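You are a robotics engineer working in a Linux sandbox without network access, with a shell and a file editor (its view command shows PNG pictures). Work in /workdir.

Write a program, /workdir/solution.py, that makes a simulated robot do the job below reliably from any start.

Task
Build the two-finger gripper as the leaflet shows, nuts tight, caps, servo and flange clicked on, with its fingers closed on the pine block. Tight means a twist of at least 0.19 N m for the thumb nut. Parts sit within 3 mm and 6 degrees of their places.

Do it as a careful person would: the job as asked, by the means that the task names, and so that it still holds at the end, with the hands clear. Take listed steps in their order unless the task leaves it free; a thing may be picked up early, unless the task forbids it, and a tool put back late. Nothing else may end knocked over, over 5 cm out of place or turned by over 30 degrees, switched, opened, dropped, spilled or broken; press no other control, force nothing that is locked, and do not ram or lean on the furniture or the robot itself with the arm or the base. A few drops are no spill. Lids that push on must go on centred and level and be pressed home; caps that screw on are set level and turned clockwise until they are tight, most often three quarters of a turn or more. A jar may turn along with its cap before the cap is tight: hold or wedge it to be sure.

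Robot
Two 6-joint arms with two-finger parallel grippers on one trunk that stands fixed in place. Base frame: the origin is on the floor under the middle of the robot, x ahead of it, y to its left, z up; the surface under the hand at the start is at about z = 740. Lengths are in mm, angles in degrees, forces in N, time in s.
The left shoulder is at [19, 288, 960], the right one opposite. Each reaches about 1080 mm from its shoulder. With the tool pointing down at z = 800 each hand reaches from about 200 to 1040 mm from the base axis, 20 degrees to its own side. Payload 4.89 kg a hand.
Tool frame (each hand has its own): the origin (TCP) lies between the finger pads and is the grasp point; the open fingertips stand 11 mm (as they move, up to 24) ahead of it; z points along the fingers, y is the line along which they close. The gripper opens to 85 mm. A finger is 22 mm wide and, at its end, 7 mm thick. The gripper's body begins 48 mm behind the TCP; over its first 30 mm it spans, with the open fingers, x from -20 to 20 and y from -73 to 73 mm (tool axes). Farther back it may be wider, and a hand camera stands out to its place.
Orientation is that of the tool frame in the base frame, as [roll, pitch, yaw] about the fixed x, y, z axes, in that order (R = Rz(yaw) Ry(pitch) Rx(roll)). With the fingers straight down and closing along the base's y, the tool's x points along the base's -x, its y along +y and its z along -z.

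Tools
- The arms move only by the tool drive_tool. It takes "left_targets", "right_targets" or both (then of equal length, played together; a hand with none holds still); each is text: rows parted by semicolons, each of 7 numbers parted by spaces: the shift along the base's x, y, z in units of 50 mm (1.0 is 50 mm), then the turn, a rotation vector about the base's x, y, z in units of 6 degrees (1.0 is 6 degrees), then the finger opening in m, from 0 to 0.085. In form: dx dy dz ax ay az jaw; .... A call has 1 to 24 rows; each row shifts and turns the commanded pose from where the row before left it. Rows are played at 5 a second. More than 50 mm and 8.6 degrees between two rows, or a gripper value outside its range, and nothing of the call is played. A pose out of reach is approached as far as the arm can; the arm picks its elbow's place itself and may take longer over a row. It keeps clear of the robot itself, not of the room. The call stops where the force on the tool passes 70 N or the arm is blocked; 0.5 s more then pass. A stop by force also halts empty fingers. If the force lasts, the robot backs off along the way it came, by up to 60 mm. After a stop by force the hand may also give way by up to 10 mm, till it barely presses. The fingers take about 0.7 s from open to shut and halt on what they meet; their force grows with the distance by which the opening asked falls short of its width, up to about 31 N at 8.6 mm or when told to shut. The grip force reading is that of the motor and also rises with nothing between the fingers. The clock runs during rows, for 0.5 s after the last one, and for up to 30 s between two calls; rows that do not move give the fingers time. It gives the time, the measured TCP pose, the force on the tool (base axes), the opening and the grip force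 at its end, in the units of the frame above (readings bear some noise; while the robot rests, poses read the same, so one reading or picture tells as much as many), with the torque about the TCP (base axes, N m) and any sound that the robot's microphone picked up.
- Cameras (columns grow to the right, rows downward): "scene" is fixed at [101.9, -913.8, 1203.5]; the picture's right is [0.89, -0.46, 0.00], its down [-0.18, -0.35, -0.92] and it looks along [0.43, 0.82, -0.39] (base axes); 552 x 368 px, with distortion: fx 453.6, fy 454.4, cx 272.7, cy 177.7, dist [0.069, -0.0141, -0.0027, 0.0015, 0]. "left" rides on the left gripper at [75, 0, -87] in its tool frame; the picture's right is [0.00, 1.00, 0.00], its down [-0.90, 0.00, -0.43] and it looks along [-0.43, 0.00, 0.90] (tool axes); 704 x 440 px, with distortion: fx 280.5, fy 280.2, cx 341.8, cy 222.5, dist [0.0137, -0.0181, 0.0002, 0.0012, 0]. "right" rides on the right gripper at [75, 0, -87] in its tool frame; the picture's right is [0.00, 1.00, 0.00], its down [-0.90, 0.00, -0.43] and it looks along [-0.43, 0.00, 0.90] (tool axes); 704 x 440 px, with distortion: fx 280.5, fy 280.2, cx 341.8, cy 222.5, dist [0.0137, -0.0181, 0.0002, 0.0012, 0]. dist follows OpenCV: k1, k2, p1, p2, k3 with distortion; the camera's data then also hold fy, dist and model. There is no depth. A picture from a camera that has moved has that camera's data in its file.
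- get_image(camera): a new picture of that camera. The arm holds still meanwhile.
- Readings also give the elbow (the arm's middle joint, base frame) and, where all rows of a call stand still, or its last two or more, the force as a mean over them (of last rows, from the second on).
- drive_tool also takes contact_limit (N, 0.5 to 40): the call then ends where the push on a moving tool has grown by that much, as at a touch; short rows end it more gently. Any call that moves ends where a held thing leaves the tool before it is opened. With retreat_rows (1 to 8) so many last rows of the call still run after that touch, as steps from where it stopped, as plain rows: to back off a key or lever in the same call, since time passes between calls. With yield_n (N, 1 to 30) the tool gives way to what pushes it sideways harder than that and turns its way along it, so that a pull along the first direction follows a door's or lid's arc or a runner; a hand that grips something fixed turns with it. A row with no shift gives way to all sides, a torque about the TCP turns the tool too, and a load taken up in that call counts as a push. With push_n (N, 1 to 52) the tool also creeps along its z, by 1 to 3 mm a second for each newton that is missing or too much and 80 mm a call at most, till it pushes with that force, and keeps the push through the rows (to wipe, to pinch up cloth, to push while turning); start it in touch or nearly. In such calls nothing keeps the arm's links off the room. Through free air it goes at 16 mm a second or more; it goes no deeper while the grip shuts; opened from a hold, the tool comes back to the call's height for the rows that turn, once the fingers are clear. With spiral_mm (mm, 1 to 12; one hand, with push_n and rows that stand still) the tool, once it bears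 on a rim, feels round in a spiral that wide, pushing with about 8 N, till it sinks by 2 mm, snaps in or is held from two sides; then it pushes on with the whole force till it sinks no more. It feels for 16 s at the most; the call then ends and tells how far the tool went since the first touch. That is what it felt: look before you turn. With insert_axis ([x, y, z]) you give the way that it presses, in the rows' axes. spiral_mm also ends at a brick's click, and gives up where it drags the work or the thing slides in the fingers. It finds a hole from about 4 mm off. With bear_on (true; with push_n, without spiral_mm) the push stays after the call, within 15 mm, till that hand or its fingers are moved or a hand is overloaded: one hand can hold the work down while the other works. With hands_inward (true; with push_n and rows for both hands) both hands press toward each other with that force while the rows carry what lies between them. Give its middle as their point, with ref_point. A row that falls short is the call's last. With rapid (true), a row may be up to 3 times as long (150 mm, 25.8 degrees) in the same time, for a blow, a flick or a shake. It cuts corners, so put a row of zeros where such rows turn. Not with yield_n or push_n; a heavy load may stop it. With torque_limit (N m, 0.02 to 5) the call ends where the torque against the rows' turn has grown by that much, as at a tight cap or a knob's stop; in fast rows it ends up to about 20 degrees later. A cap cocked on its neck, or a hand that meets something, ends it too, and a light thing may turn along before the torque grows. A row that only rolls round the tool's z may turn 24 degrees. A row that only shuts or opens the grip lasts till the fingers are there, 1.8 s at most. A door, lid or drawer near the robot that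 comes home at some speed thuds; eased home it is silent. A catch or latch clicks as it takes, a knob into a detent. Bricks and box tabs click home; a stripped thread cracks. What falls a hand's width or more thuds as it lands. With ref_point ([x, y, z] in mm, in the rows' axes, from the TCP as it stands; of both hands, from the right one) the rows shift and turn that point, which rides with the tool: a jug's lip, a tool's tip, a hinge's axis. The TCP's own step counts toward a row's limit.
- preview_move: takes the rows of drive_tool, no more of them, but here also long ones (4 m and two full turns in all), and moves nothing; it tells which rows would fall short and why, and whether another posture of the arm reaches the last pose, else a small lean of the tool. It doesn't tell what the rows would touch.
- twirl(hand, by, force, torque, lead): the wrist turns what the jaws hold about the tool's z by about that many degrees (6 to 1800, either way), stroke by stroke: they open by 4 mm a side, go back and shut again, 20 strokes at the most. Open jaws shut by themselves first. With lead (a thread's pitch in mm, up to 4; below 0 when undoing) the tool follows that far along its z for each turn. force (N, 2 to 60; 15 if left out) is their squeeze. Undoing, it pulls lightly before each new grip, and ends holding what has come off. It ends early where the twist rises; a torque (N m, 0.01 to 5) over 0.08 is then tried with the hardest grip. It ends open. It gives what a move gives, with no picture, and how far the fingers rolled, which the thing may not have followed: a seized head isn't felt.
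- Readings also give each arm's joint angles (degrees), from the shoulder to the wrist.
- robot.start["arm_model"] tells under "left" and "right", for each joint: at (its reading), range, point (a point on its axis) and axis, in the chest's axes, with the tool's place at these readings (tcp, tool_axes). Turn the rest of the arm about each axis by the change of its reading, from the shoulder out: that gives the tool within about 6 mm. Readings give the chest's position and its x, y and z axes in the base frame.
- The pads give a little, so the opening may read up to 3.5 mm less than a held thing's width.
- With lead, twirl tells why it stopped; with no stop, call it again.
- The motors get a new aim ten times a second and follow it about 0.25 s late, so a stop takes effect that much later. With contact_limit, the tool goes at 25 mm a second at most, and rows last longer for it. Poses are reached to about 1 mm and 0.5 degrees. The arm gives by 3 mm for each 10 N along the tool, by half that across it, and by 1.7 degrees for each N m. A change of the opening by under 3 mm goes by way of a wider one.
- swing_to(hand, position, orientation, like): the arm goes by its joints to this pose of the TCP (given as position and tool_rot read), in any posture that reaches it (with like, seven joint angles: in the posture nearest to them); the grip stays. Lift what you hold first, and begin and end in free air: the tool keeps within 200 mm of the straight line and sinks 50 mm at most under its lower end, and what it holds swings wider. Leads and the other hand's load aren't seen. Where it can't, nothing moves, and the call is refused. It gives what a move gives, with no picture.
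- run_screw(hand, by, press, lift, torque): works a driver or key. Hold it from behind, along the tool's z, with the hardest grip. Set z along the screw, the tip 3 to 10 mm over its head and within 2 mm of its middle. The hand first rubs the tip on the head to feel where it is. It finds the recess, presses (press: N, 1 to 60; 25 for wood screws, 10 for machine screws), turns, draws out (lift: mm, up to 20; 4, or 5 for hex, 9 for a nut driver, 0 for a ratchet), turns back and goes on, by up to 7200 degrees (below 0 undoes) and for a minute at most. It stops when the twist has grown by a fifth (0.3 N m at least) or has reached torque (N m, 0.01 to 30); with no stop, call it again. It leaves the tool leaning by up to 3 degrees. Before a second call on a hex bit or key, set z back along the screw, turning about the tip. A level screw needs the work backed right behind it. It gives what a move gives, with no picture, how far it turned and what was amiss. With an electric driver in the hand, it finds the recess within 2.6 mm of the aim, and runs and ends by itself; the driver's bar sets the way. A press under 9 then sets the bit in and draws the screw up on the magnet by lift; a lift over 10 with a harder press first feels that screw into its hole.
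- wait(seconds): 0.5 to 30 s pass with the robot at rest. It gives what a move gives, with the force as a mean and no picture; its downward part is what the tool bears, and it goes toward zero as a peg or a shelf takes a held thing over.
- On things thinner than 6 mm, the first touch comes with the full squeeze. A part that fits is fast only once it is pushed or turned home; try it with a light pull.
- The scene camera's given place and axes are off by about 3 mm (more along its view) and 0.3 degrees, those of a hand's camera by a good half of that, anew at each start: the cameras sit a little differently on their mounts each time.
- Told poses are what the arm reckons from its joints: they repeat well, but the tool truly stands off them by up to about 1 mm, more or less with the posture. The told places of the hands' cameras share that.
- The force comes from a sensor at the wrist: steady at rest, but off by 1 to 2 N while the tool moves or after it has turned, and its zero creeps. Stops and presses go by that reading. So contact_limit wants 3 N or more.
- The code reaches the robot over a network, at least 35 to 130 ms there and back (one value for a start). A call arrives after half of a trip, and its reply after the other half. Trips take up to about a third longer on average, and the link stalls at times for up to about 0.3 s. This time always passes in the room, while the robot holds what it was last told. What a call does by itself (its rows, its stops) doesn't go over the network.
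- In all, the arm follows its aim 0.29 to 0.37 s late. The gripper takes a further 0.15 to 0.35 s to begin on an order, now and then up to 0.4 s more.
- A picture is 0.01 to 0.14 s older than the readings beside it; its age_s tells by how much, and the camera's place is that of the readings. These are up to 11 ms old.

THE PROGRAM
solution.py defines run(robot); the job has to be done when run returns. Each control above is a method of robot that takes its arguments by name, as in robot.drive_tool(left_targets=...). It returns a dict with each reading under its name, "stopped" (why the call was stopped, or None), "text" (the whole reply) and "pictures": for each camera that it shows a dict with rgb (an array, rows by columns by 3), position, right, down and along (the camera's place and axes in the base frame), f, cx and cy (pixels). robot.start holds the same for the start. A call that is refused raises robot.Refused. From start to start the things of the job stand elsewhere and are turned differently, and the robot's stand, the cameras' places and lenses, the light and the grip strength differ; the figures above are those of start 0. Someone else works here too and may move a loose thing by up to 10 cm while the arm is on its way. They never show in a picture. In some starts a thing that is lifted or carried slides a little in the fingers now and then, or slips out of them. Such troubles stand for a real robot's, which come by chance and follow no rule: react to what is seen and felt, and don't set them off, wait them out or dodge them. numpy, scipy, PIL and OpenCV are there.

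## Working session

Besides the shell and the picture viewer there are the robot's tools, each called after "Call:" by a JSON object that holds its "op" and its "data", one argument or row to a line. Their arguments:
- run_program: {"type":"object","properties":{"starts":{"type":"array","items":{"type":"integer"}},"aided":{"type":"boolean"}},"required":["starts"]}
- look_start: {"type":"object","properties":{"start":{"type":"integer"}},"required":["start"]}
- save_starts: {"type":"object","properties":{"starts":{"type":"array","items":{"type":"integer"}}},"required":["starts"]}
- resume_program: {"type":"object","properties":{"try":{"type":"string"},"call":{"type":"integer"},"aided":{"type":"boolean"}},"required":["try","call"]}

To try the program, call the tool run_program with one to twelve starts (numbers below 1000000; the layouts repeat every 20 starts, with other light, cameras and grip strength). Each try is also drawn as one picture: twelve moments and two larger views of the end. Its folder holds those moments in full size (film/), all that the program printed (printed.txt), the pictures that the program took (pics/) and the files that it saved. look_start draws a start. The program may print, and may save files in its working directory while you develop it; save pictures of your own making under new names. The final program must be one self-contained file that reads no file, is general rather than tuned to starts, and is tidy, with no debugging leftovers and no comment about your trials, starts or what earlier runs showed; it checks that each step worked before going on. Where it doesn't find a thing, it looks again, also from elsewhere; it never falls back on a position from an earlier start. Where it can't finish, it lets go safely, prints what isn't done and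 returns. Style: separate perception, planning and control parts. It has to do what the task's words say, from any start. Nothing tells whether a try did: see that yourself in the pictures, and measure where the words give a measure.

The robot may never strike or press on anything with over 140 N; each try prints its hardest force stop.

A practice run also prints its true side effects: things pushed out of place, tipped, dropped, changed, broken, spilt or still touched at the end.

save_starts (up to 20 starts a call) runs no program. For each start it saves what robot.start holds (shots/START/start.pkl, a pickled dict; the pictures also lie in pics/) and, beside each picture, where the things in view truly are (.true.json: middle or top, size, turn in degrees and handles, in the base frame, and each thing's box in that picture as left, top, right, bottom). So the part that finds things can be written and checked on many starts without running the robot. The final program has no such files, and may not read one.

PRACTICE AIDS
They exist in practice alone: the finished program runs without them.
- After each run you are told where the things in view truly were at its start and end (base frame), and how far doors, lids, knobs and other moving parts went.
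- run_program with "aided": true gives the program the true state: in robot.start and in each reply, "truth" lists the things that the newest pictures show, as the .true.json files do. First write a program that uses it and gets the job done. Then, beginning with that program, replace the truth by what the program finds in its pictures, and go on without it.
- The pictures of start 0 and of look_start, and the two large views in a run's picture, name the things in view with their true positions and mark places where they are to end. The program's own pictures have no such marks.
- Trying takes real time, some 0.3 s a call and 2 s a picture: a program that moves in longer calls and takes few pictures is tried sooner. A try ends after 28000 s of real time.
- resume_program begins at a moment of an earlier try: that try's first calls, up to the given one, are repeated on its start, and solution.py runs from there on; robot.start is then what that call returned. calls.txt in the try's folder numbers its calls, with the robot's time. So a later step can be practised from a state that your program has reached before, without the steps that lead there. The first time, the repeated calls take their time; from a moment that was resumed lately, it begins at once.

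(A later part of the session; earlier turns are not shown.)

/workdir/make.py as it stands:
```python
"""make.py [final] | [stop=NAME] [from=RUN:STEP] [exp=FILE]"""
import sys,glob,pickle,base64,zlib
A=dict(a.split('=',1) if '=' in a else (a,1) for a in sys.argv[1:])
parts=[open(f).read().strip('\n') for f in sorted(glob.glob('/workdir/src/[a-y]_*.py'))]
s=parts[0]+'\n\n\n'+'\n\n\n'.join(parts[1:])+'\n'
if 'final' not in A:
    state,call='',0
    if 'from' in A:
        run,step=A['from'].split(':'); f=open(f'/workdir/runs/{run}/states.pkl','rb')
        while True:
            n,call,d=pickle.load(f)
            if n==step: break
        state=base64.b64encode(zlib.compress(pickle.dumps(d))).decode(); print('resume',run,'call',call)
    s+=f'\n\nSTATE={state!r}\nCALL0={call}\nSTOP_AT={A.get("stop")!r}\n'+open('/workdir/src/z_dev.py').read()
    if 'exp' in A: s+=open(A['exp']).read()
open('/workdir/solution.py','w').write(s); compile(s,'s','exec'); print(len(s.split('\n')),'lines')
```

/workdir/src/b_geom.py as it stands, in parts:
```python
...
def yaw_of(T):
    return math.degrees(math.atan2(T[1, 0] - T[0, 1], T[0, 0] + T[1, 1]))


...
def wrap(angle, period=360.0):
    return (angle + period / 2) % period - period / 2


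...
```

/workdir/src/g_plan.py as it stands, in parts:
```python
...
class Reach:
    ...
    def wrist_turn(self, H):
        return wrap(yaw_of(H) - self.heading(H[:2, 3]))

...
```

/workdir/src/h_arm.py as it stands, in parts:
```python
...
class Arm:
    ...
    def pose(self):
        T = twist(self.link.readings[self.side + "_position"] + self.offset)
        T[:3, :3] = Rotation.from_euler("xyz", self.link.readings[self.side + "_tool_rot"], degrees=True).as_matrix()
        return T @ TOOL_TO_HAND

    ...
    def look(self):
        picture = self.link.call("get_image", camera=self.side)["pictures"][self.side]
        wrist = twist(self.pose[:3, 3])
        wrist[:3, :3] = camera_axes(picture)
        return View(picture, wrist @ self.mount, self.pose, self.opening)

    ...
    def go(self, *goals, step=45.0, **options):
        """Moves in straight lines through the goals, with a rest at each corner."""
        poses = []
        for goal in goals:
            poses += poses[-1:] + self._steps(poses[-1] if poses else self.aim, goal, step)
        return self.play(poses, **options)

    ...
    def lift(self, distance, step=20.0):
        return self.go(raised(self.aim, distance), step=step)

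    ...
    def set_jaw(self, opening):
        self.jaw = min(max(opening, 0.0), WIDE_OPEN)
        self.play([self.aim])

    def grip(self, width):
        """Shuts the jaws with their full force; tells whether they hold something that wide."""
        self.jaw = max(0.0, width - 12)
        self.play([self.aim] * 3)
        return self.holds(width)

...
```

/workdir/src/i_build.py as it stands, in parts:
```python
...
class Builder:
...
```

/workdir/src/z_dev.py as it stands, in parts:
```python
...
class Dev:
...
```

Call:
{"op": "run_program", "data": {
  "starts": [1,2,3,4]
}}

```text
start 1: the program ran to its end; ended at 123 s after 57 calls; force stops 0; side effects: none; picture: runs/012_start1/film.png
truly, at the start (base frame, mm): blue gear link middle [573.0, 322.0, 754.0], turned 66.0 degrees; plain link middle [736.0, 205.0, 754.0], turned 49.0 degrees; blue finger middle [426.0, 165.0, 756.0], turned -52.0 degrees; finger pad middle [639.0, 157.0, 752.0], turned 169.0 degrees; red gear link middle [426.0, -309.0, 754.0], turned 66.0 degrees; plain link middle [489.0, -498.0, 754.0], turned 19.0 degrees; red finger middle [437.0, -415.0, 756.0], turned -14.0 degrees; finger pad middle [510.0, -571.0, 752.0], turned -170.0 degrees; drive pinion middle [446.0, 309.0, 752.0], turned -40.0 degrees; gear cover middle [642.0, 482.0, 747.0], turned -172.0 degrees; pine block middle [683.0, -336.0, 786.0], turned 115.0 degrees; pivot cap middle [739.0, 139.0, 748.0], turned -163.0 degrees; pivot cap middle [593.0, 208.0, 748.0], turned 4.0 degrees; thumb nut middle [417.0, 255.0, 749.0], turned -7.0 degrees; pivot cap middle [384.0, -34.0, 748.0], turned 179.0 degrees; pivot cap middle [471.0, -17.0, 748.0], turned 3.0 degrees
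truly, at the end (base frame, mm): blue gear link middle [573.0, 322.0, 754.0], turned 66.0 degrees; blue finger middle [426.0, 165.0, 756.0], turned -52.0 degrees; finger pad middle [639.0, 157.0, 752.0], turned 169.0 degrees; red gear link middle [453.0, -178.0, 754.0], turned -17.0 degrees; plain link middle [489.0, -498.0, 754.0], turned 19.0 degrees; red finger middle [437.0, -415.0, 756.0], turned -14.0 degrees; finger pad middle [510.0, -571.0, 752.0], turned -170.0 degrees; drive pinion middle [446.0, 309.0, 752.0], turned -40.0 degrees; gear cover middle [642.0, 482.0, 747.0], turned -172.0 degrees; pine block middle [683.0, -336.0, 786.0], turned 115.0 degrees; pivot cap middle [739.0, 139.0, 748.0], turned -163.0 degrees; pivot cap middle [593.0, 208.0, 748.0], turned 4.0 degrees; thumb nut middle [417.0, 255.0, 749.0], turned -7.0 degrees; pivot cap middle [384.0, -34.0, 748.0], turned 179.0 degrees; pivot cap middle [471.0, -17.0, 748.0], turned 3.0 degrees; thumb nut middle [714.0, 57.0, 749.0], turned 88.0 degrees
trouble 57 the right hand didn't get where it was sent
Not done: the right hand didn't get where it was sent.
calls 57 step red gear link real 206

start 2: the program ran to its end; ended at 1000 s after 535 calls; force stops 0; side effects: none; picture: runs/012_start2/film.png
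truly, at the start (base frame, mm): blue gear link middle [836.0, 249.0, 754.0], turned -19.0 degrees; plain link middle [414.0, 3.0, 754.0], turned 24.0 degrees; blue finger middle [588.0, 257.0, 756.0], turned -67.0 degrees; finger pad middle [395.0, -95.0, 752.0], turned -25.0 degrees; red gear link middle [459.0, -535.0, 754.0], turned 65.0 degrees; plain link middle [732.0, -352.0, 754.0], turned 71.0 degrees; red finger middle [467.0, -375.0, 756.0], turned 69.0 degrees; finger pad middle [588.0, -393.0, 752.0], turned 104.0 degrees; drive pinion middle [535.0, -275.0, 752.0], turned -99.0 degrees; gear cover middle [648.0, 446.0, 747.0], turned -83.0 degrees; pine block middle [613.0, -481.0, 786.0], turned -170.0 degrees; pivot cap middle [412.0, 215.0, 748.0], turned 119.0 degrees; pivot cap middle [694.0, 237.0, 748.0], turned 35.0 degrees; thumb nut middle [493.0, 308.0, 749.0], turned -70.0 degrees; pivot cap middle [586.0, -277.0, 748.0], turned -18.0 degrees; pivot cap middle [400.0, -346.0, 748.0], turned 176.0 degrees
truly, at the end (base frame, mm): blue gear link middle [631.0, -24.0, 770.0], turned -49.0 degrees; plain link middle [565.0, -68.0, 770.0], turned -130.0 degrees; blue finger middle [649.0, -106.0, 782.0], turned -90.0 degrees; finger pad middle [642.0, -150.0, 788.0], turned -90.0 degrees; red gear link middle [559.0, -24.0, 770.0], turned -131.0 degrees; plain link middle [625.0, -68.0, 770.0], turned -49.0 degrees; red finger middle [542.0, -106.0, 782.0], turned -89.0 degrees; finger pad middle [550.0, -150.0, 788.0], turned 91.0 degrees; gear cover middle [595.0, 1.0, 774.0], turned -90.0 degrees; pine block middle [595.0, -175.0, 796.0], turned -90.0 degrees; pivot cap middle [535.0, -52.0, 784.0], turned 166.0 degrees; pivot cap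 middle [643.0, -89.0, 784.0], turned -26.0 degrees; thumb nut middle [595.0, 72.0, 787.0], turned 28.0 degrees; pivot cap middle [547.0, -89.0, 784.0], turned 0.0 degrees; pivot cap middle [655.0, -51.0, 784.0], turned -153.0 degrees; thumb nut middle [595.0, -68.0, 787.0], turned -147.0 degrees
calls 535 step end real 1269

start 3: the program ran to its end; ended at 245 s after 136 calls; force stops 0; side effects: none; picture: runs/012_start3/film.png
truly, at the start (base frame, mm): blue gear link middle [619.0, 290.0, 754.0], turned -122.0 degrees; plain link middle [277.0, 235.0, 754.0], turned -96.0 degrees; blue finger middle [385.0, 208.0, 756.0], turned 179.0 degrees; finger pad middle [523.0, 271.0, 752.0], turned 28.0 degrees; red gear link middle [633.0, -309.0, 754.0], turned 46.0 degrees; plain link middle [376.0, -200.0, 754.0], turned -56.0 degrees; red finger middle [416.0, -402.0, 756.0], turned -106.0 degrees; finger pad middle [311.0, -325.0, 752.0], turned 118.0 degrees; drive pinion middle [349.0, 86.0, 752.0], turned -88.0 degrees; gear cover middle [401.0, 356.0, 747.0], turned -144.0 degrees; pine block middle [653.0, -506.0, 786.0], turned 2.0 degrees; pivot cap middle [638.0, 16.0, 748.0], turned -140.0 degrees; pivot cap middle [497.0, 169.0, 748.0], turned -98.0 degrees; thumb nut middle [616.0, 129.0, 749.0], turned 143.0 degrees; pivot cap middle [385.0, -32.0, 748.0], turned -129.0 degrees; pivot cap middle [366.0, -139.0, 748.0], turned 51.0 degrees
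truly, at the end (base frame, mm): blue gear link middle [531.0, -23.0, 770.0], turned -48.0 degrees; plain link middle [465.0, -67.0, 770.0], turned -132.0 degrees; blue finger middle [385.0, 208.0, 756.0], turned 179.0 degrees; finger pad middle [523.0, 271.0, 752.0], turned 28.0 degrees; red gear link middle [458.0, -23.0, 770.0], turned -134.0 degrees; plain link middle [376.0, -200.0, 754.0], turned -56.0 degrees; red finger middle [416.0, -402.0, 756.0], turned -106.0 degrees; finger pad middle [311.0, -325.0, 752.0], turned 118.0 degrees; drive pinion middle [349.0, 86.0, 752.0], turned -88.0 degrees; gear cover middle [401.0, 356.0, 747.0], turned -144.0 degrees; pine block middle [653.0, -506.0, 786.0], turned 2.0 degrees; pivot cap middle [638.0, 16.0, 748.0], turned -140.0 degrees; pivot cap middle [497.0, 169.0, 748.0], turned -98.0 degrees; thumb nut middle [616.0, 129.0, 749.0], turned 143.0 degrees; pivot cap middle [385.0, -32.0, 748.0], turned -129.0 degrees; pivot cap middle [366.0, -139.0, 748.0], turned 51.0 degrees
trouble 136 the right hand didn't get where it was sent
Not done: the right hand didn't get where it was sent.
calls 136 step blue plain link real 381

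start 4: the program ran to its end; ended at 240 s after 135 calls; force stops 0; side effects: none; picture: runs/012_start4/film.png
truly, at the start (base frame, mm): blue gear link middle [666.0, 301.0, 754.0], turned 8.0 degrees; plain link middle [580.0, 242.0, 754.0], turned 92.0 degrees; blue finger middle [494.0, 173.0, 756.0], turned -102.0 degrees; finger pad middle [413.0, 395.0, 752.0], turned -30.0 degrees; red gear link middle [661.0, -362.0, 754.0], turned -167.0 degrees; plain link middle [457.0, -537.0, 754.0], turned -161.0 degrees; red finger middle [527.0, -455.0, 756.0], turned -87.0 degrees; finger pad middle [474.0, -343.0, 752.0], turned -13.0 degrees; drive pinion middle [415.0, -105.0, 752.0], turned 158.0 degrees; gear cover middle [420.0, 193.0, 747.0], turned -89.0 degrees; pine block middle [729.0, -537.0, 786.0], turned 39.0 degrees; pivot cap middle [451.0, 47.0, 748.0], turned 22.0 degrees; pivot cap middle [598.0, 375.0, 748.0], turned 71.0 degrees; thumb nut middle [502.0, 296.0, 749.0], turned -5.0 degrees; pivot cap middle [479.0, -11.0, 748.0], turned 174.0 degrees; pivot cap middle [475.0, -432.0, 748.0], turned -18.0 degrees
truly, at the end (base frame, mm): blue gear link middle [631.0, -73.0, 770.0], turned -47.0 degrees; plain link middle [565.0, -117.0, 770.0], turned -132.0 degrees; blue finger middle [494.0, 173.0, 756.0], turned -102.0 degrees; finger pad middle [413.0, 395.0, 752.0], turned -30.0 degrees; red gear link middle [558.0, -73.0, 770.0], turned -134.0 degrees; plain link middle [457.0, -537.0, 754.0], turned -161.0 degrees; red finger middle [527.0, -455.0, 756.0], turned -87.0 degrees; finger pad middle [474.0, -343.0, 752.0], turned -13.0 degrees; drive pinion middle [415.0, -105.0, 752.0], turned 158.0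 degrees; gear cover middle [420.0, 193.0, 747.0], turned -89.0 degrees; pine block middle [729.0, -537.0, 786.0], turned 39.0 degrees; pivot cap middle [451.0, 47.0, 748.0], turned 22.0 degrees; pivot cap middle [598.0, 375.0, 748.0], turned 71.0 degrees; thumb nut middle [502.0, 296.0, 749.0], turned -5.0 degrees; pivot cap middle [479.0, -11.0, 748.0], turned 174.0 degrees; pivot cap middle [475.0, -432.0, 748.0], turned -18.0 degrees
trouble 135 the left hand didn't get where it was sent
Not done: the left hand didn't get where it was sent.
calls 135 step red plain link real 385
```

```bash
cd /workdir; for s in 1 3 4; do echo == $s; tail -n 7 runs/012_start$s/trace.txt | cut -c1-250; done; for st in "rear thumb nut:front thumb" "flange:servo" ; do a=${st%%:*}; b=${st##*:}; sed -n "/STEP $a/,/STEP $b/p" runs/012_start2/trace.txt | sed -n '/ goal /,$p' | cut -c1-330; done
```

```text
== 1
   53 t116.0 r  n8 d[  0.     0.   -35.87] w[0. 0. 0.] j28.0 {'contact_limit': 5.0} -> [ 432.8 -293.8  765.1] y66.2 F [0.2, -0.4, 0.4] M [0.08, 0.04, 0.0] o 27.6 0.1  
   54 t117.8 r  n3 d[0. 0. 0.] w[0. 0. 0.] j4.0  -> [ 432.8 -293.7  765. ] y66.2 F [0.3, -0.6, 0.5] M [0.1, 0.01, 0.01] o 16.0 43.3  
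   55 t118.9 r  n2 d[ 0.  0. 20.] w[0. 0. 0.] j4.0  -> [ 432.5 -293.6  785. ] y66.2 F [0.0, 0.0, -0.6] M [0.03, 0.0, 0.01] o 16.0 43.3  
   56 LOOK 17 ['look', 'fetch']
 held [ 0.17  0.02  0.21  0.01  0.18 -0.05] 0.82
   57 t123.3 r  n24 d[100.95 227.78  27.95] w[  -0.11   -0.27 -174.39] j4.0  -> [ 500.7 -142.2  810.6] y-50.0 F [0.0, 3.3, -1.3] M [-0.54, -0.01, -0.27] o 3.6 0.0 STOP stopped in row 19 (right hand): the held thing left the tool; the commanded pose i
TROUBLE 57 the right hand didn't get where it was sent
== 3
   132 t236.4 l  n24 d[ -4.09 604.82 178.54] w[  0.03  -0.01 155.07] j85.0  -> [ 463.8  540.5 1014.5] y22.9 F [-3.8, -1.3, 0.9] M [-0.08, -0.41, 0.08] o 85.1 0.1  
   133 t238.1 l  n5 d[-0.56 82.48 24.35] w[ 0.    0.01 21.15] j85.0  -> [ 463.2  623.1 1038.4] y44.2 F [-5.0, -1.8, 0.8] M [-0.05, -0.54, 0.12] o 85.1 0.2  
   134 t241.9 r  n15 d[ -87.57  424.51 -218.78] w[  0.     0.   -12.59] j85.0  -> [ 372.3 -194.8  814.9] y-56.5 F [1.4, -3.5, -1.3] M [0.48, 0.2, -0.01] o 84.7 0.1  
   135 LOOK 28 ['look', 'approach']
 pick right [ 375.86 -200.02  752.57] yaw -56 cost 75.3 gap 6 pinch [22.   0.   1.5] 0
   136 t244.7 r  n5 d[  0.37   0.24 -20.  ] w[0.   0.   0.36] j28.0  -> [ 372.4 -194.8  794.5] y-56.5 F [0.9, -2.2, -1.2] M [0.27, 0.14, -0.01] o 27.5 0.0  
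TROUBLE 136 the right hand didn't get where it was sent
== 4
 settled [ -0.03  -0.09 -11.95] [ 0.04  0.08 -0.  ]
   131 t231.3 l  n8 d[  0.   0. -16.] w[0. 0. 0.] j4.0 {'contact_limit': 7} -> [ 564.9 -117.   787.7] y-132.0 F [-0.4, 0.0, -1.0] M [-0.03, 0.04, 0.0] o 16.0 27.8 STOP stopped in row 6 (left hand): the force on the tool changed by as much as was aske
   132 t234.4 l  n12 d[  0.     0.   -11.85] w[0. 0. 0.] j4.0 {'contact_limit': 15} -> [ 564.7 -117.1  780.4] y-132.0 F [-1.9, 1.8, 9.1] M [0.07, 0.07, 0.04] o 16.0 27.9  
   133 t236.3 l  n1 d[0. 0. 0.] w[0. 0. 0.] j22.0  -> [ 564.6 -117.1  780.5] y-132.0 F [0.1, 0.1, 0.1] M [0.0, 0.02, 0.01] o 22.4 0.1  
   134 t237.7 l  n3 d[ 0.   0.  43.5] w[0. 0. 0.] j22.0  -> [ 564.7 -117.2  819.7] y-132.0 F [0.2, -0.3, -0.8] M [0.05, 0.02, -0.01] o 22.4 0.0  
   135 t240.2 l  n5 d[ 0.37  0.21 11.85] w[-0.03  0.15 -0.  ] j85.0  -> [ 565.6 -116.8  830.9] y-132.0 F [0.1, -0.3, -0.3] M [0.03, 0.02, 0.0] o 85.1 0.1  
TROUBLE 135 the left hand didn't get where it was sent
 goal [593.67  71.91 802.56] -15.02 tilt 0.11
   207 t363.8 l  n1 d[-0.02 -0.55 -2.91] w[0.06 0.12 0.06] j13.7  -> [591.4  72.8 816. ] y-15.1 F [0.8, 0.4, 0.1] M [-0.04, 0.12, 0.02] o 24.1 33.2  
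   208 t364.8 l  n1 d[ 1.81 -0.72  0.  ] w[-0.01 -0.08  0.06] j13.7  -> [593.2  71.7 815.4] y-15.1 F [0.6, 0.4, -0.3] M [-0.05, 0.11, 0.02] o 24.1 33.9  
   209 t365.8 l  n1 d[0.28 0.12 0.  ] w[-0.   -0.06  0.05] j13.7  -> [593.3  71.6 815.4] y-15.1 F [1.0, 0.2, 0.0] M [-0.02, 0.15, 0.02] o 24.1 33.7  
   210 t366.8 l  n1 d[0.22 0.18 0.  ] w[-0.   -0.06  0.05] j13.7  -> [594.   72.  815.5] y-14.6 F [0.6, 0.2, -0.3] M [-0.01, 0.09, -0.01] o 24.1 33.9  
   211 t367.7 l  n1 d[-0.2  -0.06  0.  ] w[ 0.29  0.11 -0.25] j13.7  -> [593.9  71.9 815.3] y-15.1 F [0.8, -0.1, -0.1] M [0.04, 0.1, 0.03] o 24.1 33.7  
 settled [ -0.23   0.01 -12.74] [-0.01 -0.09  0.08]
   212 t368.7 l  n1 d[ 0.    0.   -2.34] w[0. 0. 0.] j13.7 {'contact_limit': 5.0} -> [594.   71.9 813. ] y-15.1 F [-0.2, 0.3, -0.8] M [-0.04, -0.02, -0.02] o 24.1 33.5  
 settled [ -0.33   0.01 -10.44] [0.02 0.   0.08]
   213 t370.4 l  n8 d[  0.    0.  -14.4] w[0. 0. 0.] j13.7 {'contact_limit': 7} -> [593.9  72.2 809.6] y-15.1 F [-0.2, 0.3, 1.7] M [-0.02, 0.02, 0.0] o 24.1 33.1 STOP stopped in row 5 (left hand): the force on the tool changed by as much as was asked; 
   214 t437.4 l twirl  {'by': 1800, 'force': 15, 'torque': 0.26, 'lead': 2} -> [594.2  72.  806.9] y-174.4 F [5.2, -7.3, 2.1] M [1.02, 0.92, -0.22] o 37.1 0.1  fingers rolled: 1060.0 | strokes: 7
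   215 t438.7 l  n1 d[0. 0. 0.] w[0. 0. 0.] j31.7  -> [594.2  72.  806.9] y-174.4 F [4.7, -7.4, 1.8] M [1.02, 0.85, -0.2] o 32.4 0.1  
   216 t439.9 l  n2 d[ 0.  0. 33.] w[0. 0. 0.] j31.7  -> [594.3  72.2 839.9] y-174.4 F [5.5, -7.3, 1.7] M [1.0, 0.97, -0.22] o 32.4 0.0  
   217 t446.3 l  n24 d[-0.53 -0.09 17.66] w[  0.46   0.38 159.37] j85.0  -> [593.6  71.9 857.8] y-15.1 F [0.0, 0.5, -0.4] M [-0.08, 0.0, -0.01] o 85.0 0.0  
   218 LOOK 44 ['look', 'mount']
 bed [-0.37 -0.59  0.05  0.03  0.01  0.05] 0.85
 mounted rear thumb nut [-81.6    1.47  35.2 ] 165.00 was [-82.1   0.   35.2] 165.00 0.73
STEP front thumb nut call 218 real 638 cpu 20
 goal [594.88 102.77 782.91] 89.93 tilt 0.39
   255 t576.9 r  n1 d[ 0.46  0.16 -3.11] w[0.04 0.   0.05] j32.0  -> [592.9 102.  800.9] y89.7 F [-0.1, -0.6, -1.7] M [0.09, 0.01, -0.02] o 43.9 35.6  
   256 t577.9 r  n1 d[1.59 0.61 0.  ] w[0.17 0.01 0.19] j32.0  -> [594.8 103.2 800.2] y90.2 F [0.2, -0.4, -1.8] M [0.05, 0.04, -0.01] o 43.9 36.1  
   257 t578.9 r  n1 d[ 0.05 -0.26  0.  ] w[-0.12 -0.11 -0.16] j32.0  -> [595.3 102.3 800.9] y90.2 F [0.4, 0.1, -1.9] M [-0.03, 0.08, -0.01] o 43.9 35.2  
   258 t579.9 r  n1 d[-0.25  0.28  0.  ] w[-0.12 -0.11 -0.16] j32.0  -> [594.9 103.1 800.5] y89.7 F [0.1, -0.5, -2.1] M [0.07, 0.0, -0.02] o 43.9 36.3  
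   259 t580.8 r  n1 d[-0.01 -0.2   0.  ] w[0.18 0.01 0.14] j32.0  -> [594.9 103.1 800.5] y89.7 F [0.4, -0.7, -1.8] M [0.08, 0.06, -0.01] o 43.9 35.4  
   260 t581.8 r  n1 d[-0.01 -0.2   0.  ] w[0.12 0.01 0.14] j32.0  -> [595.1 102.2 801.2] y90.1 F [0.4, -0.5, -2.0] M [0.05, 0.07, -0.03] o 43.9 35.9  
   261 t582.8 r  n1 d[-0.13  0.34  0.  ] w[-0.12  0.07 -0.1 ] j32.0  -> [595.1 102.4 801. ] y90.1 F [0.1, -0.5, -2.0] M [0.07, 0.03, -0.01] o 43.9 35.5  
 settled [ -0.22   0.37 -18.09] [-0.19  0.11 -0.17]
   262 t583.8 r  n1 d[ 0.    0.   -1.79] w[0. 0. 0.] j32.0 {'contact_limit': 5.0} -> [595.2 102.3 798.5] y90.1 F [0.3, 0.0, -0.8] M [-0.02, 0.03, 0.01] o 43.9 35.9  
   263 t584.7 r  n1 d[-0.25  0.37  0.  ] w[-0.15  0.09 -0.14] j32.0  -> [594.6 103.3 799. ] y90.1 F [0.2, 0.4, -0.9] M [-0.06, 0.04, 0.01] o 43.9 35.7  
   264 t585.7 r  n1 d[ 0.17 -0.32  0.  ] w[-0.12  0.07 -0.1 ] j32.0  -> [594.7 103.3 798.5] y89.6 F [0.4, 0.0, -0.9] M [0.0, 0.07, 0.0] o 43.9 35.9  
   265 t586.7 r  n1 d[ 0.11 -0.32  0.  ] w[ 0.06 -0.17  0.2 ] j32.0  -> [595.2 102.1 799.3] y90.1 F [-0.3, 0.4, -1.2] M [-0.06, -0.02, 0.0] o 43.9 35.7  
   266 t587.7 r  n1 d[-0.19  0.4   0.  ] w[-0.06  0.07 -0.1 ] j32.0  -> [594.5 103.2 798.7] y90.1 F [-0.2, 0.3, -0.7] M [-0.05, -0.02, 0.02] o 43.9 36.2  
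   267 t588.7 r  n1 d[ 0.23 -0.26  0.  ] w[-0.06  0.07 -0.1 ] j32.0  -> [595.1 102.5 798.5] y89.6 F [-0.4, 0.4, -0.6] M [-0.05, -0.05, 0.01] o 43.9 35.7  
   268 t589.6 r  n1 d[-0.13  0.16  0.  ] w[ 0.3  -0.05  0.2 ] j32.0  -> [594.8 103.2 799.1] y90.2 F [-0.1, 0.3, -0.6] M [-0.06, -0.01, 0.01] o 43.9 35.6  
 settled [  0.08  -0.43 -16.19] [-0.09 -0.29 -0.27]
   269 t591.4 r  n11 d[  0.    0.  -20.3] w[0. 0. 0.] j32.0 {'contact_limit': 7} -> [594.7 102.5 795. ] y90.2 F [-0.2, -0.9, 0.5] M [0.02, -0.01, 0.01] o 43.9 35.6 STOP stopped in row 6 (right hand): the force on the tool changed by as much as was asked; 
   270 t597.0 r  n24 d[  0.     0.   -23.12] w[0. 0. 0.] j32.0 {'contact_limit': 30} -> [594.5 103.  779.5] y90.2 F [-4.0, -3.2, 17.5] M [-0.07, 0.24, -0.03] o 43.9 36.5  heard: snap
   271 t598.0 r  n1 d[ 0.    0.   -0.96] w[0. 0. 0.] j32.0 {'contact_limit': 30} -> [594.5 103.  779.5] y90.2 F [-3.8, -3.9, 18.9] M [-0.04, 0.3, 0.02] o 43.9 35.6  
   272 t600.0 r  n1 d[0. 0. 0.] w[0. 0. 0.] j50.0  -> [594.4 103.  779.5] y90.2 F [-0.1, 0.0, 0.2] M [0.01, -0.02, 0.01] o 50.4 0.0  
   273 t601.6 r  n4 d[ 0.  0. 67.] w[0. 0. 0.] j50.0  -> [594.8 103.4 837.2] y90.2 F [-0.2, 0.1, -1.2] M [-0.02, -0.02, 0.0] o 50.4 0.0  
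   274 t603.4 r  n5 d[ 0.08 -0.63  0.71] w[-0.19 -0.19 -0.27] j85.0  -> [595.4 102.6 838.1] y89.7 F [0.4, 0.1, -0.3] M [-0.03, 0.04, -0.01] o 85.3 0.0  
   275 LOOK 52 ['look', 'mount']
 bed [ 0.24 -0.24  0.02 -0.    0.01  0.02] 0.85
 mounted flange [-115.99    0.07   16.3 ] 0.05 was [-116.1    0.    16.3] 0.00 0.64
STEP servo call 275 real 825 cpu 22
```

View /workdir/runs/012_start2/film.png

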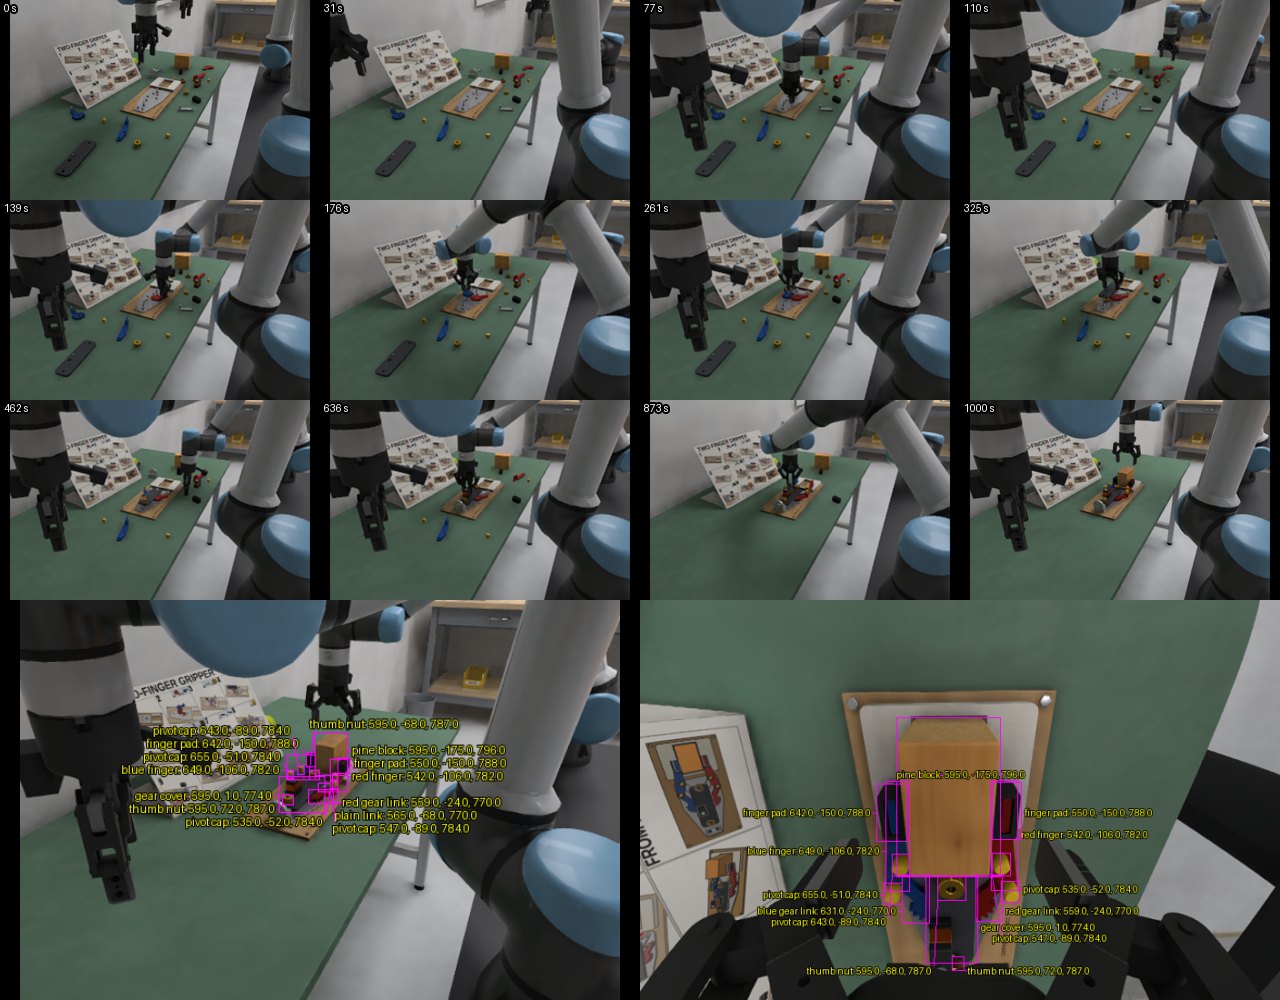

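```bash
cd /workdir; cat > tr.sh <<'E'
#!/bin/bash
# tr.sh RUN [FROM [TO]] : compact trace
f=runs/$1/trace.txt
if [ -n "$3" ]; then sed -n "/STEP $2/,/STEP $3/p" $f; elif [ -n "$2" ]; then sed -n "/STEP $2/,\$p" $f; else cat $f; fi | sed -e 's/ w\[0\. 0\. 0\.\]//; s/stopped in row \([0-9]*\) ([a-z]* hand): the force on the tool changed by as much as was asked; */r\1 /; s/ M \[[^]]*\]//; s/contact_limit/cl/; s/  */ /g' | cut -c1-${W:-200}
E
chmod +x tr.sh; ./tr.sh 012_start2 | grep -E "STEP|mounted|goal|cl': (7|15|30)|twirl|held" | sed -n '/STEP gear cover/,$p'
```

```text
STEP gear cover call 168 real 465 cpu 19
 held [ 0.39 -0.01 0.4 0.01 -0.01 -0.18] 0.60
 held [-0.03 -0.03 -0.18 -0.01 -0.15 0.08] 0.81
 goal [594.2 1.87 788.88] -89.98 tilt 0.52
 191 t340.0 l n12 d[ 0. 0. -22.4] j42.0 {'cl': 7} -> [594.7 1.4 788.2] y-90.1 F [-0.8, -0.6, 0.3] o 54.0 36.1 STOP r12 
 mounted gear cover [ 0.25 0.34 27.2 ] -0.22 was [ 0. 0. 27.2] 0.00 0.77
STEP rear thumb nut call 195 real 522 cpu 19
 held [ 0.23 -0.11 0.03 0.01 -0.08 0. ] 0.70
 held [-0.16 -0.01 0.02 0. -0.11 -0. ] 0.75
 goal [593.67 71.91 802.56] -15.02 tilt 0.11
 213 t370.4 l n8 d[ 0. 0. -14.4] j13.7 {'cl': 7} -> [593.9 72.2 809.6] y-15.1 F [-0.2, 0.3, 1.7] o 24.1 33.1 STOP r5 
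 214 t437.4 l twirl {'by': 1800, 'force': 15, 'torque': 0.26, 'lead': 2} -> [594.2 72. 806.9] y-174.4 F [5.2, -7.3, 2.1] o 37.1 0.1 fingers rolled: 1060.0 | strokes: 7
 mounted rear thumb nut [-81.6 1.47 35.2 ] 165.00 was [-82.1 0. 35.2] 165.00 0.73
STEP front thumb nut call 218 real 638 cpu 20
 held [ 0.21 -0.01 0.09 0. -0.36 0. ] 0.79
 held [-0.03 0.09 0.04 -0. -0.21 -0. ] 0.76
 goal [594.14 -68.57 802.62] 14.94 tilt 0.27
 237 t475.4 r n8 d[ 0. 0. -14.4] j13.7 {'cl': 7} -> [594. -68.4 809.7] y14.9 F [0.0, 0.2, 0.4] o 24.8 35.9 STOP r6 
 238 t542.2 r twirl {'by': 1800, 'force': 15, 'torque': 0.26, 'lead': 2} -> [594. -68.6 806.3] y-124.8 F [1.3, 3.2, 0.1] o 38.5 0.1 fingers rolled: 1040.0 | strokes: 7
 mounted front thumb nut [57.49 1.54 35.2 ] 90.00 was [58.05 0. 35.2 ] 90.00 0.73
STEP flange call 242 real 749 cpu 21
 held [-0.24 0.02 0.28 -0.01 -0.13 0.03] 0.63
 held [-0.24 0.05 0.2 -0. 0.04 -0.02] 0.61
 goal [594.88 102.77 782.91] 89.93 tilt 0.39
 269 t591.4 r n11 d[ 0. 0. -20.3] j32.0 {'cl': 7} -> [594.7 102.5 795. ] y90.2 F [-0.2, -0.9, 0.5] o 43.9 35.6 STOP r6 
 270 t597.0 r n24 d[ 0. 0. -23.12] j32.0 {'cl': 30} -> [594.5 103. 779.5] y90.2 F [-4.0, -3.2, 17.5] o 43.9 36.5 heard: snap
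 271 t598.0 r n1 d[ 0. 0. -0.96] j32.0 {'cl': 30} -> [594.5 103. 779.5] y90.2 F [-3.8, -3.9, 18.9] o 43.9 35.6 
 mounted flange [-115.99 0.07 16.3 ] 0.05 was [-116.1 0. 16.3] 0.00 0.64
STEP servo call 275 real 825 cpu 22
 held [ 0.45 -0.03 0.17 0.01 1.21 -0.05] 0.62
 held [-0.04 -0.06 0.1 -0. 0.29 -0. ] 0.56
 goal [606.49 15.39 812.24] 89.96 tilt 1.30
 300 t636.2 r n7 d[ 0. 0. -12.8] j10.9 {'cl': 7} -> [606.5 15.2 812.3] y89.9 F [-0.5, 0.9, 1.8] o 22.7 36.2 STOP heard: snap | r7 
 301 t639.5 r n13 d[ 0. 0. -12.06] j10.9 {'cl': 30} -> [606.9 15.4 812. ] y89.8 F [-4.8, -2.9, 23.4] o 22.7 35.8 
 mounted servo [-36.7 12. 35.2] -0.02 was [-37.1 12. 35.2] 0.00 0.53
STEP red finger call 305 real 877 cpu 22
 held [ 0.02 0.12 -0.05 0.02 -0.24 -0.02] 0.90
 held [ 0.05 0.05 -0.05 0.01 -0.11 -0.04] 0.85
 mounted red gear link [ -0.18 -24.06 16.3 ] -41.86 was [ -0.17 -24.06 16.3 ] -41.77 0.69
 mounted red plain link [ 37.06 -11.99 16.3 ] -41.07 was [ 37.07 -11.99 16.3 ] -41.20 0.66
 goal [ 548.07 -150.18 803.03] -89.46 tilt 0.24
 320 t671.9 r n13 d[ 0. 0. -24.5] j0.0 {'cl': 7} -> [ 548.4 -150.2 803.1] y-89.3 F [0.2, 0.1, 0.8] o 7.9 35.3 STOP r13 
 mounted red finger [ 41.48 -60.26 26.3 ] 0.47 was [ 41.21 -60.61 26.3 ] 0.55 0.84
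STEP blue finger call 324 real 918 cpu 23
 held [ 0.33 -0.31 0.01 -0.02 0.48 0.11] 0.85
 held [-0.27 -0.07 -0.2 -0.01 -0.51 -0.11] 0.82
 mounted blue gear link [-0.08 24.16 16.3 ] 42.42 was [-0.08 24.16 16.3 ] 42.62 0.55
 mounted blue plain link [37.03 12.05 16.3 ] 41.53 was [37.04 12.06 16.3 ] 41.74 0.61
 goal [ 640.52 -148.53 802.88] -90.81 tilt 0.05
 347 t714.9 l n13 d[ 0. 0. -24.5] j0.0 {'cl': 7} -> [ 640.2 -148.8 802.1] y-90.7 F [-0.5, 0.3, 0.8] o 7.9 35.4 STOP r13 
 mounted blue finger [41.1 60.8 26.3] -0.62 was [40.94 61.12 26.3 ] -0.72 0.82
STEP rear red cap call 351 real 963 cpu 23
 held [ 0.32 -0.03 -0.02 -0. 0. 0. ] 0.82
 held [-0.37 -0.05 -0.03 0. 0.17 0. ] 0.78
 mounted red finger [ 41.58 -60.38 26.3 ] 0.27 was [ 41.48 -60.26 26.3 ] 0.47 0.55
 goal [533.04 -50.94 802.86] -44.82 tilt 0.18
 364 t741.6 l n8 d[ 0. 0. -14.5] j4.0 {'cl': 7} -> [533.1 -50.8 802.5] y-44.6 F [-0.3, 0.3, 1.1] o 15.8 36.1 STOP heard: snap | r8 
 365 t744.8 l n12 d[ 0. 0. -11.63] j4.0 {'cl': 30} -> [533.5 -51.3 801.5] y-44.7 F [-3.6, 1.9, 23.5] o 15.8 36.0 
 mounted rear red cap [ 42.07 -60.06 36.3 ] 135.27 was [ 41.58 -60.38 36.3 ] 135.27 0.76
STEP front red cap call 369 real 998 cpu 24
 held [ 0.57 -0.02 -0. -0. 0.05 0. ] 0.70
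 held [ 0.03 0.03 0.01 -0. 0.15 0. ] 0.72
 mounted red finger [ 40.83 -60.08 26.3 ] 0.13 was [ 41.58 -60.38 26.3 ] 0.27 0.65
 goal [545.84 -88.26 803.15] 15.09 tilt 0.30
 389 t781.0 r n8 d[ 0. 0. -14.5] j4.0 {'cl': 7} -> [545.9 -88.4 803.1] y15.2 F [-0.9, 0.3, 0.8] o 15.8 35.4 STOP heard: snap | r8 
 390 t784.2 r n12 d[ 0. 0. -11.95] j4.0 {'cl': 30} -> [546.5 -88.7 801.1] y15.2 F [-4.7, -3.5, 23.4] o 15.8 35.8 
 mounted front red cap [ 78.42 -48.17 36.3 ] 105.13 was [ 77.8 -47.99 36.3 ] 105.13 0.78
STEP rear blue cap call 394 real 1039 cpu 25
 held [ 0.52 -0.01 0. 0. 0.09 0. ] 0.72
 held [-0.11 -0.04 -0.02 -0. 0.13 0. ] 0.71
 mounted blue finger [40.81 60.53 26.3 ] -0.37 was [41.1 60.8 26.3] -0.62 0.78
 goal [654.33 -51.67 801.81] 44.59 tilt 0.01
 420 t823.7 r n8 d[ 0. 0. -14.5] j4.0 {'cl': 7} -> [654. -52.2 801.8] y44.6 F [0.5, -0.3, 1.1] o 15.8 35.6 STOP heard: snap | r8 
 421 t826.8 r n12 d[ 0. 0. -11.99] j4.0 {'cl': 30} -> [655.3 -51.4 801. ] y44.6 F [-2.5, -3.8, 23.9] o 15.8 35.6 
 mounted rear blue cap [40.85 61.05 36.3 ] 119.63 was [40.81 60.53 36.3 ] 119.63 0.72
STEP front blue cap call 425 real 1089 cpu 25
 held [ 0.54 -0.03 0.01 0. 0.08 -0. ] 0.73
 held [ 0.13 -0.03 -0.03 0. 0.09 -0. ] 0.76
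 mounted blue finger [41.98 60.43 26.3 ] -0.36 was [40.81 60.53 26.3 ] -0.37 0.72
 goal [642.33 -88.31 802.63] -60.45 tilt 0.33
 451 t869.9 l n8 d[ 0. 0. -14.5] j4.0 {'cl': 7} -> [642.7 -88.7 802.4] y-60.5 F [0.0, 0.3, 1.6] o 15.5 35.8 STOP heard: snap | r8 
 452 t873.1 l n12 d[ 0. 0. -11.77] j4.0 {'cl': 30} -> [643. -89. 801.5] y-60.6 F [-5.3, 4.4, 23.3] o 15.5 35.5 
 mounted front blue cap [78.88 48.71 36.3 ] 29.64 was [78.91 48.19 36.3 ] 29.64 0.81
STEP red pad call 456 real 1145 cpu 26
 held [ 0.1 -0.08 -0.17 0.02 -0.01 0.06] 0.77
 held [ 0.13 -0.03 -0.14 0.01 0.29 -0.01] 0.70
 mounted red finger [ 40.97 -60.32 26.3 ] 0.50 was [ 40.83 -60.08 26.3 ] 0.13 0.70
 goal [ 548.51 -150.92 806.03] 90.38 tilt 0.39
 483 t917.8 r n14 d[ 0. 0. -28.] j7.8 {'cl': 7} -> [ 548.9 -150.6 825.8] y90.5 F [-0.1, 0.0, 0.6] o 20.2 36.0 STOP r6 
 484 t923.4 r n24 d[ 0. 0. -23.78] j7.8 {'cl': 15} -> [ 549.2 -150.5 805.7] y90.6 F [-2.3, -0.8, 9.9] o 20.2 35.8 
 485 t924.3 r n1 d[ 0. 0. -0.99] j7.8 {'cl': 15} -> [ 549.3 -150.5 805.6] y90.6 F [-2.5, -1.1, 12.3] o 20.2 36.2 
 mounted red pad [139.79 -44.65 36.3 ] -179.45 was [139.44 -45.55 36.3 ] -179.50 0.80
STEP blue pad call 489 real 1197 cpu 26
 held [ 0.29 -0.02 -0.07 0.02 0.33 0.09] 0.63
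 held [ 0.07 -0.03 -0.05 0.02 0.09 -0.04] 0.71
 mounted blue finger [41.4 60.73 26.3 ] -0.12 was [41.98 60.43 26.3 ] -0.36 0.57
 goal [ 640.82 -150.93 806.36] 89.78 tilt 0.58
 510 t961.5 r n14 d[ 0. 0. -28.] j7.8 {'cl': 7} -> [ 640.8 -150.7 806.1] y89.8 F [0.3, -0.5, 1.2] o 20.2 35.9 STOP r14 
 mounted blue pad [140.03 46.54 36.3 ] 179.78 was [139.97 46.63 36.3 ] 179.88 0.78
STEP pine block call 514 real 1231 cpu 27
 held [ 0.96 -0.09 -0.61 -0.07 0.45 0.28] 0.75
 held [ 0.38 0.07 -0.02 -0.02 0.41 0.12] 0.73
 goal [ 594.19 -176.41 832.41] 89.54 tilt 1.36
 531 t993.8 r n12 d[ 0. 0. -22.7] j43.0 {'cl': 7} -> [ 594.3 -175.9 831.9] y89.3 F [0.5, -0.2, -2.7] o 55.1 35.7 STOP r12 
 mounted pine block [164.64 0.49 10. ] 179.73 was [164.3 0. 10. ] 180.00 0.70
STEP end call 535
```

```bash
cd /workdir; cat > exp1.py <<'E'

def EXPERIMENT(robot):
    b = Builder(robot); Dev.calls = 213
    arm = b.arms['left']; arm.aim = arm.pose
    for k in range(4):
        r = robot.twirl(hand='left', by=1800, force=15, torque=0.26, lead=1.25); b.link.readings = r
        print({x: r[x] for x in r if not x.startswith(('left_', 'right_', 'chest')) and x != 'text'}, r['left_position'])
        if len([x for x in r if 'stop' in x or 'why' in x]) > 1 or r['stopped']: break
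        if r.get('strokes', 9) < 5: break
    print(r['text'][-700:])
    arm.aim = arm.pose; arm.jaw = arm.opening
    turn = arm.reach.wrist_turn(arm.pose)
    arm.go(arm.aim @ pose(yaw=120 - turn))
    arm.grip(25.7)
    y0 = yaw_of(arm.pose)
    m0 = b.link.readings['left_moment'][2]
    for k in range(24):
        arm.go(arm.aim @ pose(yaw=-(2 if k < 10 else 8)))
        r = b.link.readings
        print(round(wrap(y0 - yaw_of(arm.pose)), 1), round(r['left_moment'][2] - m0, 2), r.get('heard', ''), end=' | ')
    arm.set_jaw(35); arm.lift(40); arm.look()
E
python make.py from=012_start2:"rear thumb nut" exp=exp1.py
```

```text
resume 012_start2 call 195
1628 lines
```

Call:
{"op": "resume_program", "data": {
  "try": "012_start2",
  "call": 213
}}

```text
start 2: the program ran to its end; ended at 574 s after 32 calls; force stops 0; side effects: none; picture: runs/013_start2/film.png
truly, at the start (base frame, mm): blue gear link middle [836.0, 249.0, 754.0], turned -19.0 degrees; plain link middle [414.0, 3.0, 754.0], turned 24.0 degrees; blue finger middle [588.0, 257.0, 756.0], turned -67.0 degrees; finger pad middle [395.0, -95.0, 752.0], turned -25.0 degrees; red gear link middle [459.0, -535.0, 754.0], turned 65.0 degrees; plain link middle [732.0, -352.0, 754.0], turned 71.0 degrees; red finger middle [467.0, -375.0, 756.0], turned 69.0 degrees; finger pad middle [588.0, -393.0, 752.0], turned 104.0 degrees; drive pinion middle [535.0, -275.0, 752.0], turned -99.0 degrees; gear cover middle [648.0, 446.0, 747.0], turned -83.0 degrees; pine block middle [613.0, -481.0, 786.0], turned -170.0 degrees; pivot cap middle [412.0, 215.0, 748.0], turned 119.0 degrees; pivot cap middle [694.0, 237.0, 748.0], turned 35.0 degrees; thumb nut middle [493.0, 308.0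, 749.0], turned -70.0 degrees; pivot cap middle [586.0, -277.0, 748.0], turned -18.0 degrees; pivot cap middle [400.0, -346.0, 748.0], turned 176.0 degrees
truly, at the end (base frame, mm): blue gear link middle [631.0, -23.0, 770.0], turned -47.0 degrees; plain link middle [565.0, -68.0, 770.0], turned -131.0 degrees; blue finger middle [588.0, 257.0, 756.0], turned -67.0 degrees; finger pad middle [395.0, -95.0, 752.0], turned -25.0 degrees; red gear link middle [559.0, -23.0, 770.0], turned -132.0 degrees; plain link middle [625.0, -67.0, 770.0], turned -48.0 degrees; red finger middle [467.0, -375.0, 756.0], turned 69.0 degrees; finger pad middle [588.0, -393.0, 752.0], turned 104.0 degrees; gear cover middle [595.0, 2.0, 774.0], turned -90.0 degrees; pine block middle [613.0, -481.0, 786.0], turned -170.0 degrees; pivot cap middle [412.0, 215.0, 748.0], turned 119.0 degrees; pivot cap middle [694.0, 237.0, 748.0], turned 35.0 degrees; thumb nut middle [595.0, 72.0, 783.0], turned -22.0 degrees; pivot cap middle [586.0, -277.0, 748.0], turned -18.0 degrees; pivot cap middle [400.0, -346.0, 748.0], turned 176.0 degrees; thumb nut middle [465.0, -146.0, 749.0], turned 163.0 degrees
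{'stopped': None, 'time_s': 437.5, 'fingers rolled': 1060.0, 'strokes': 7, 'pictures': {}} [594.4, 72.2, 807.0]
{'stopped': None, 'time_s': 503.5, 'fingers rolled': 900.0, 'strokes': 6, 'pictures': {}} [594.6, 72.0, 803.9]
{'stopped': 'the twist at the wrist rose to the torque asked for', 'time_s': 539.3, 'fingers rolled': 200.0, 'strokes': 4, 'pictures': {}} [594.9, 71.7, 803.8]
 0.23]
left_moment: [0.18, 0.18, -0.04]
left_opening: 36.4
left_gripper_force: 0.1
left_joint angles: [20.8, 33.8, 0.0, 99.2, 133.1, 89.5, -18.3]
left_elbow: [279.0, 330.0, 1313.0]
right_position: [459.4, -619.5, 1038.8]
right_tool_rot: [-180.0, 0.2, 136.2]
right_ft_force: [0.8, 2.0, -0.1]
right_mean force: [0.52, 1.88, -0.25]
right_moment: [-0.24, 0.08, 0.0]
right_opening: 85.3
right_gripper_force: 0.1
right_joint angles: [-44.0, -7.3, 0.0, 112.2, 105.2, 90.0, -0.2]
right_elbow: [26.1, -377.9, 1382.1]
chest position: [0.0, -0.0, 960.1]
chest axes: [[1.0, 0.0, 0.0], [0.0, 1.0, 0.0], [0.0, 0.0, 1.0]]
fingers rolled: 200.0
strokes: 4
stopped: the twist at the wrist rose to the torque asked for
1.4 0.31  | 3.0 0.5  | 4.9 0.68  | 6.6 0.72  | 8.7 0.77  | 10.5 0.72  | 12.8 0.63  | 14.7 0.66  | 16.7 0.65  | 18.7 0.62  | 26.9 0.47  | 35.4 0.3  | 43.4 0.18  | 51.2 0.35  | 58.7 0.64  | 66.8 0.52  | 75.1 0.36  | 83.5 0.2  | 91.7 0.06  | 98.9 0.49  | 106.7 0.44  | 114.8 0.38  | 123.3 0.23  | 131.6 0.09  | calls 245 step  real 611
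```

```bash
cd /workdir
python -c "
from PIL import Image
for i in range(3): print(Image.open(f'tmp/leaf{i}.png').size)"
```

```text
(1554, 1276)
(1554, 1276)
(1554, 1276)
```

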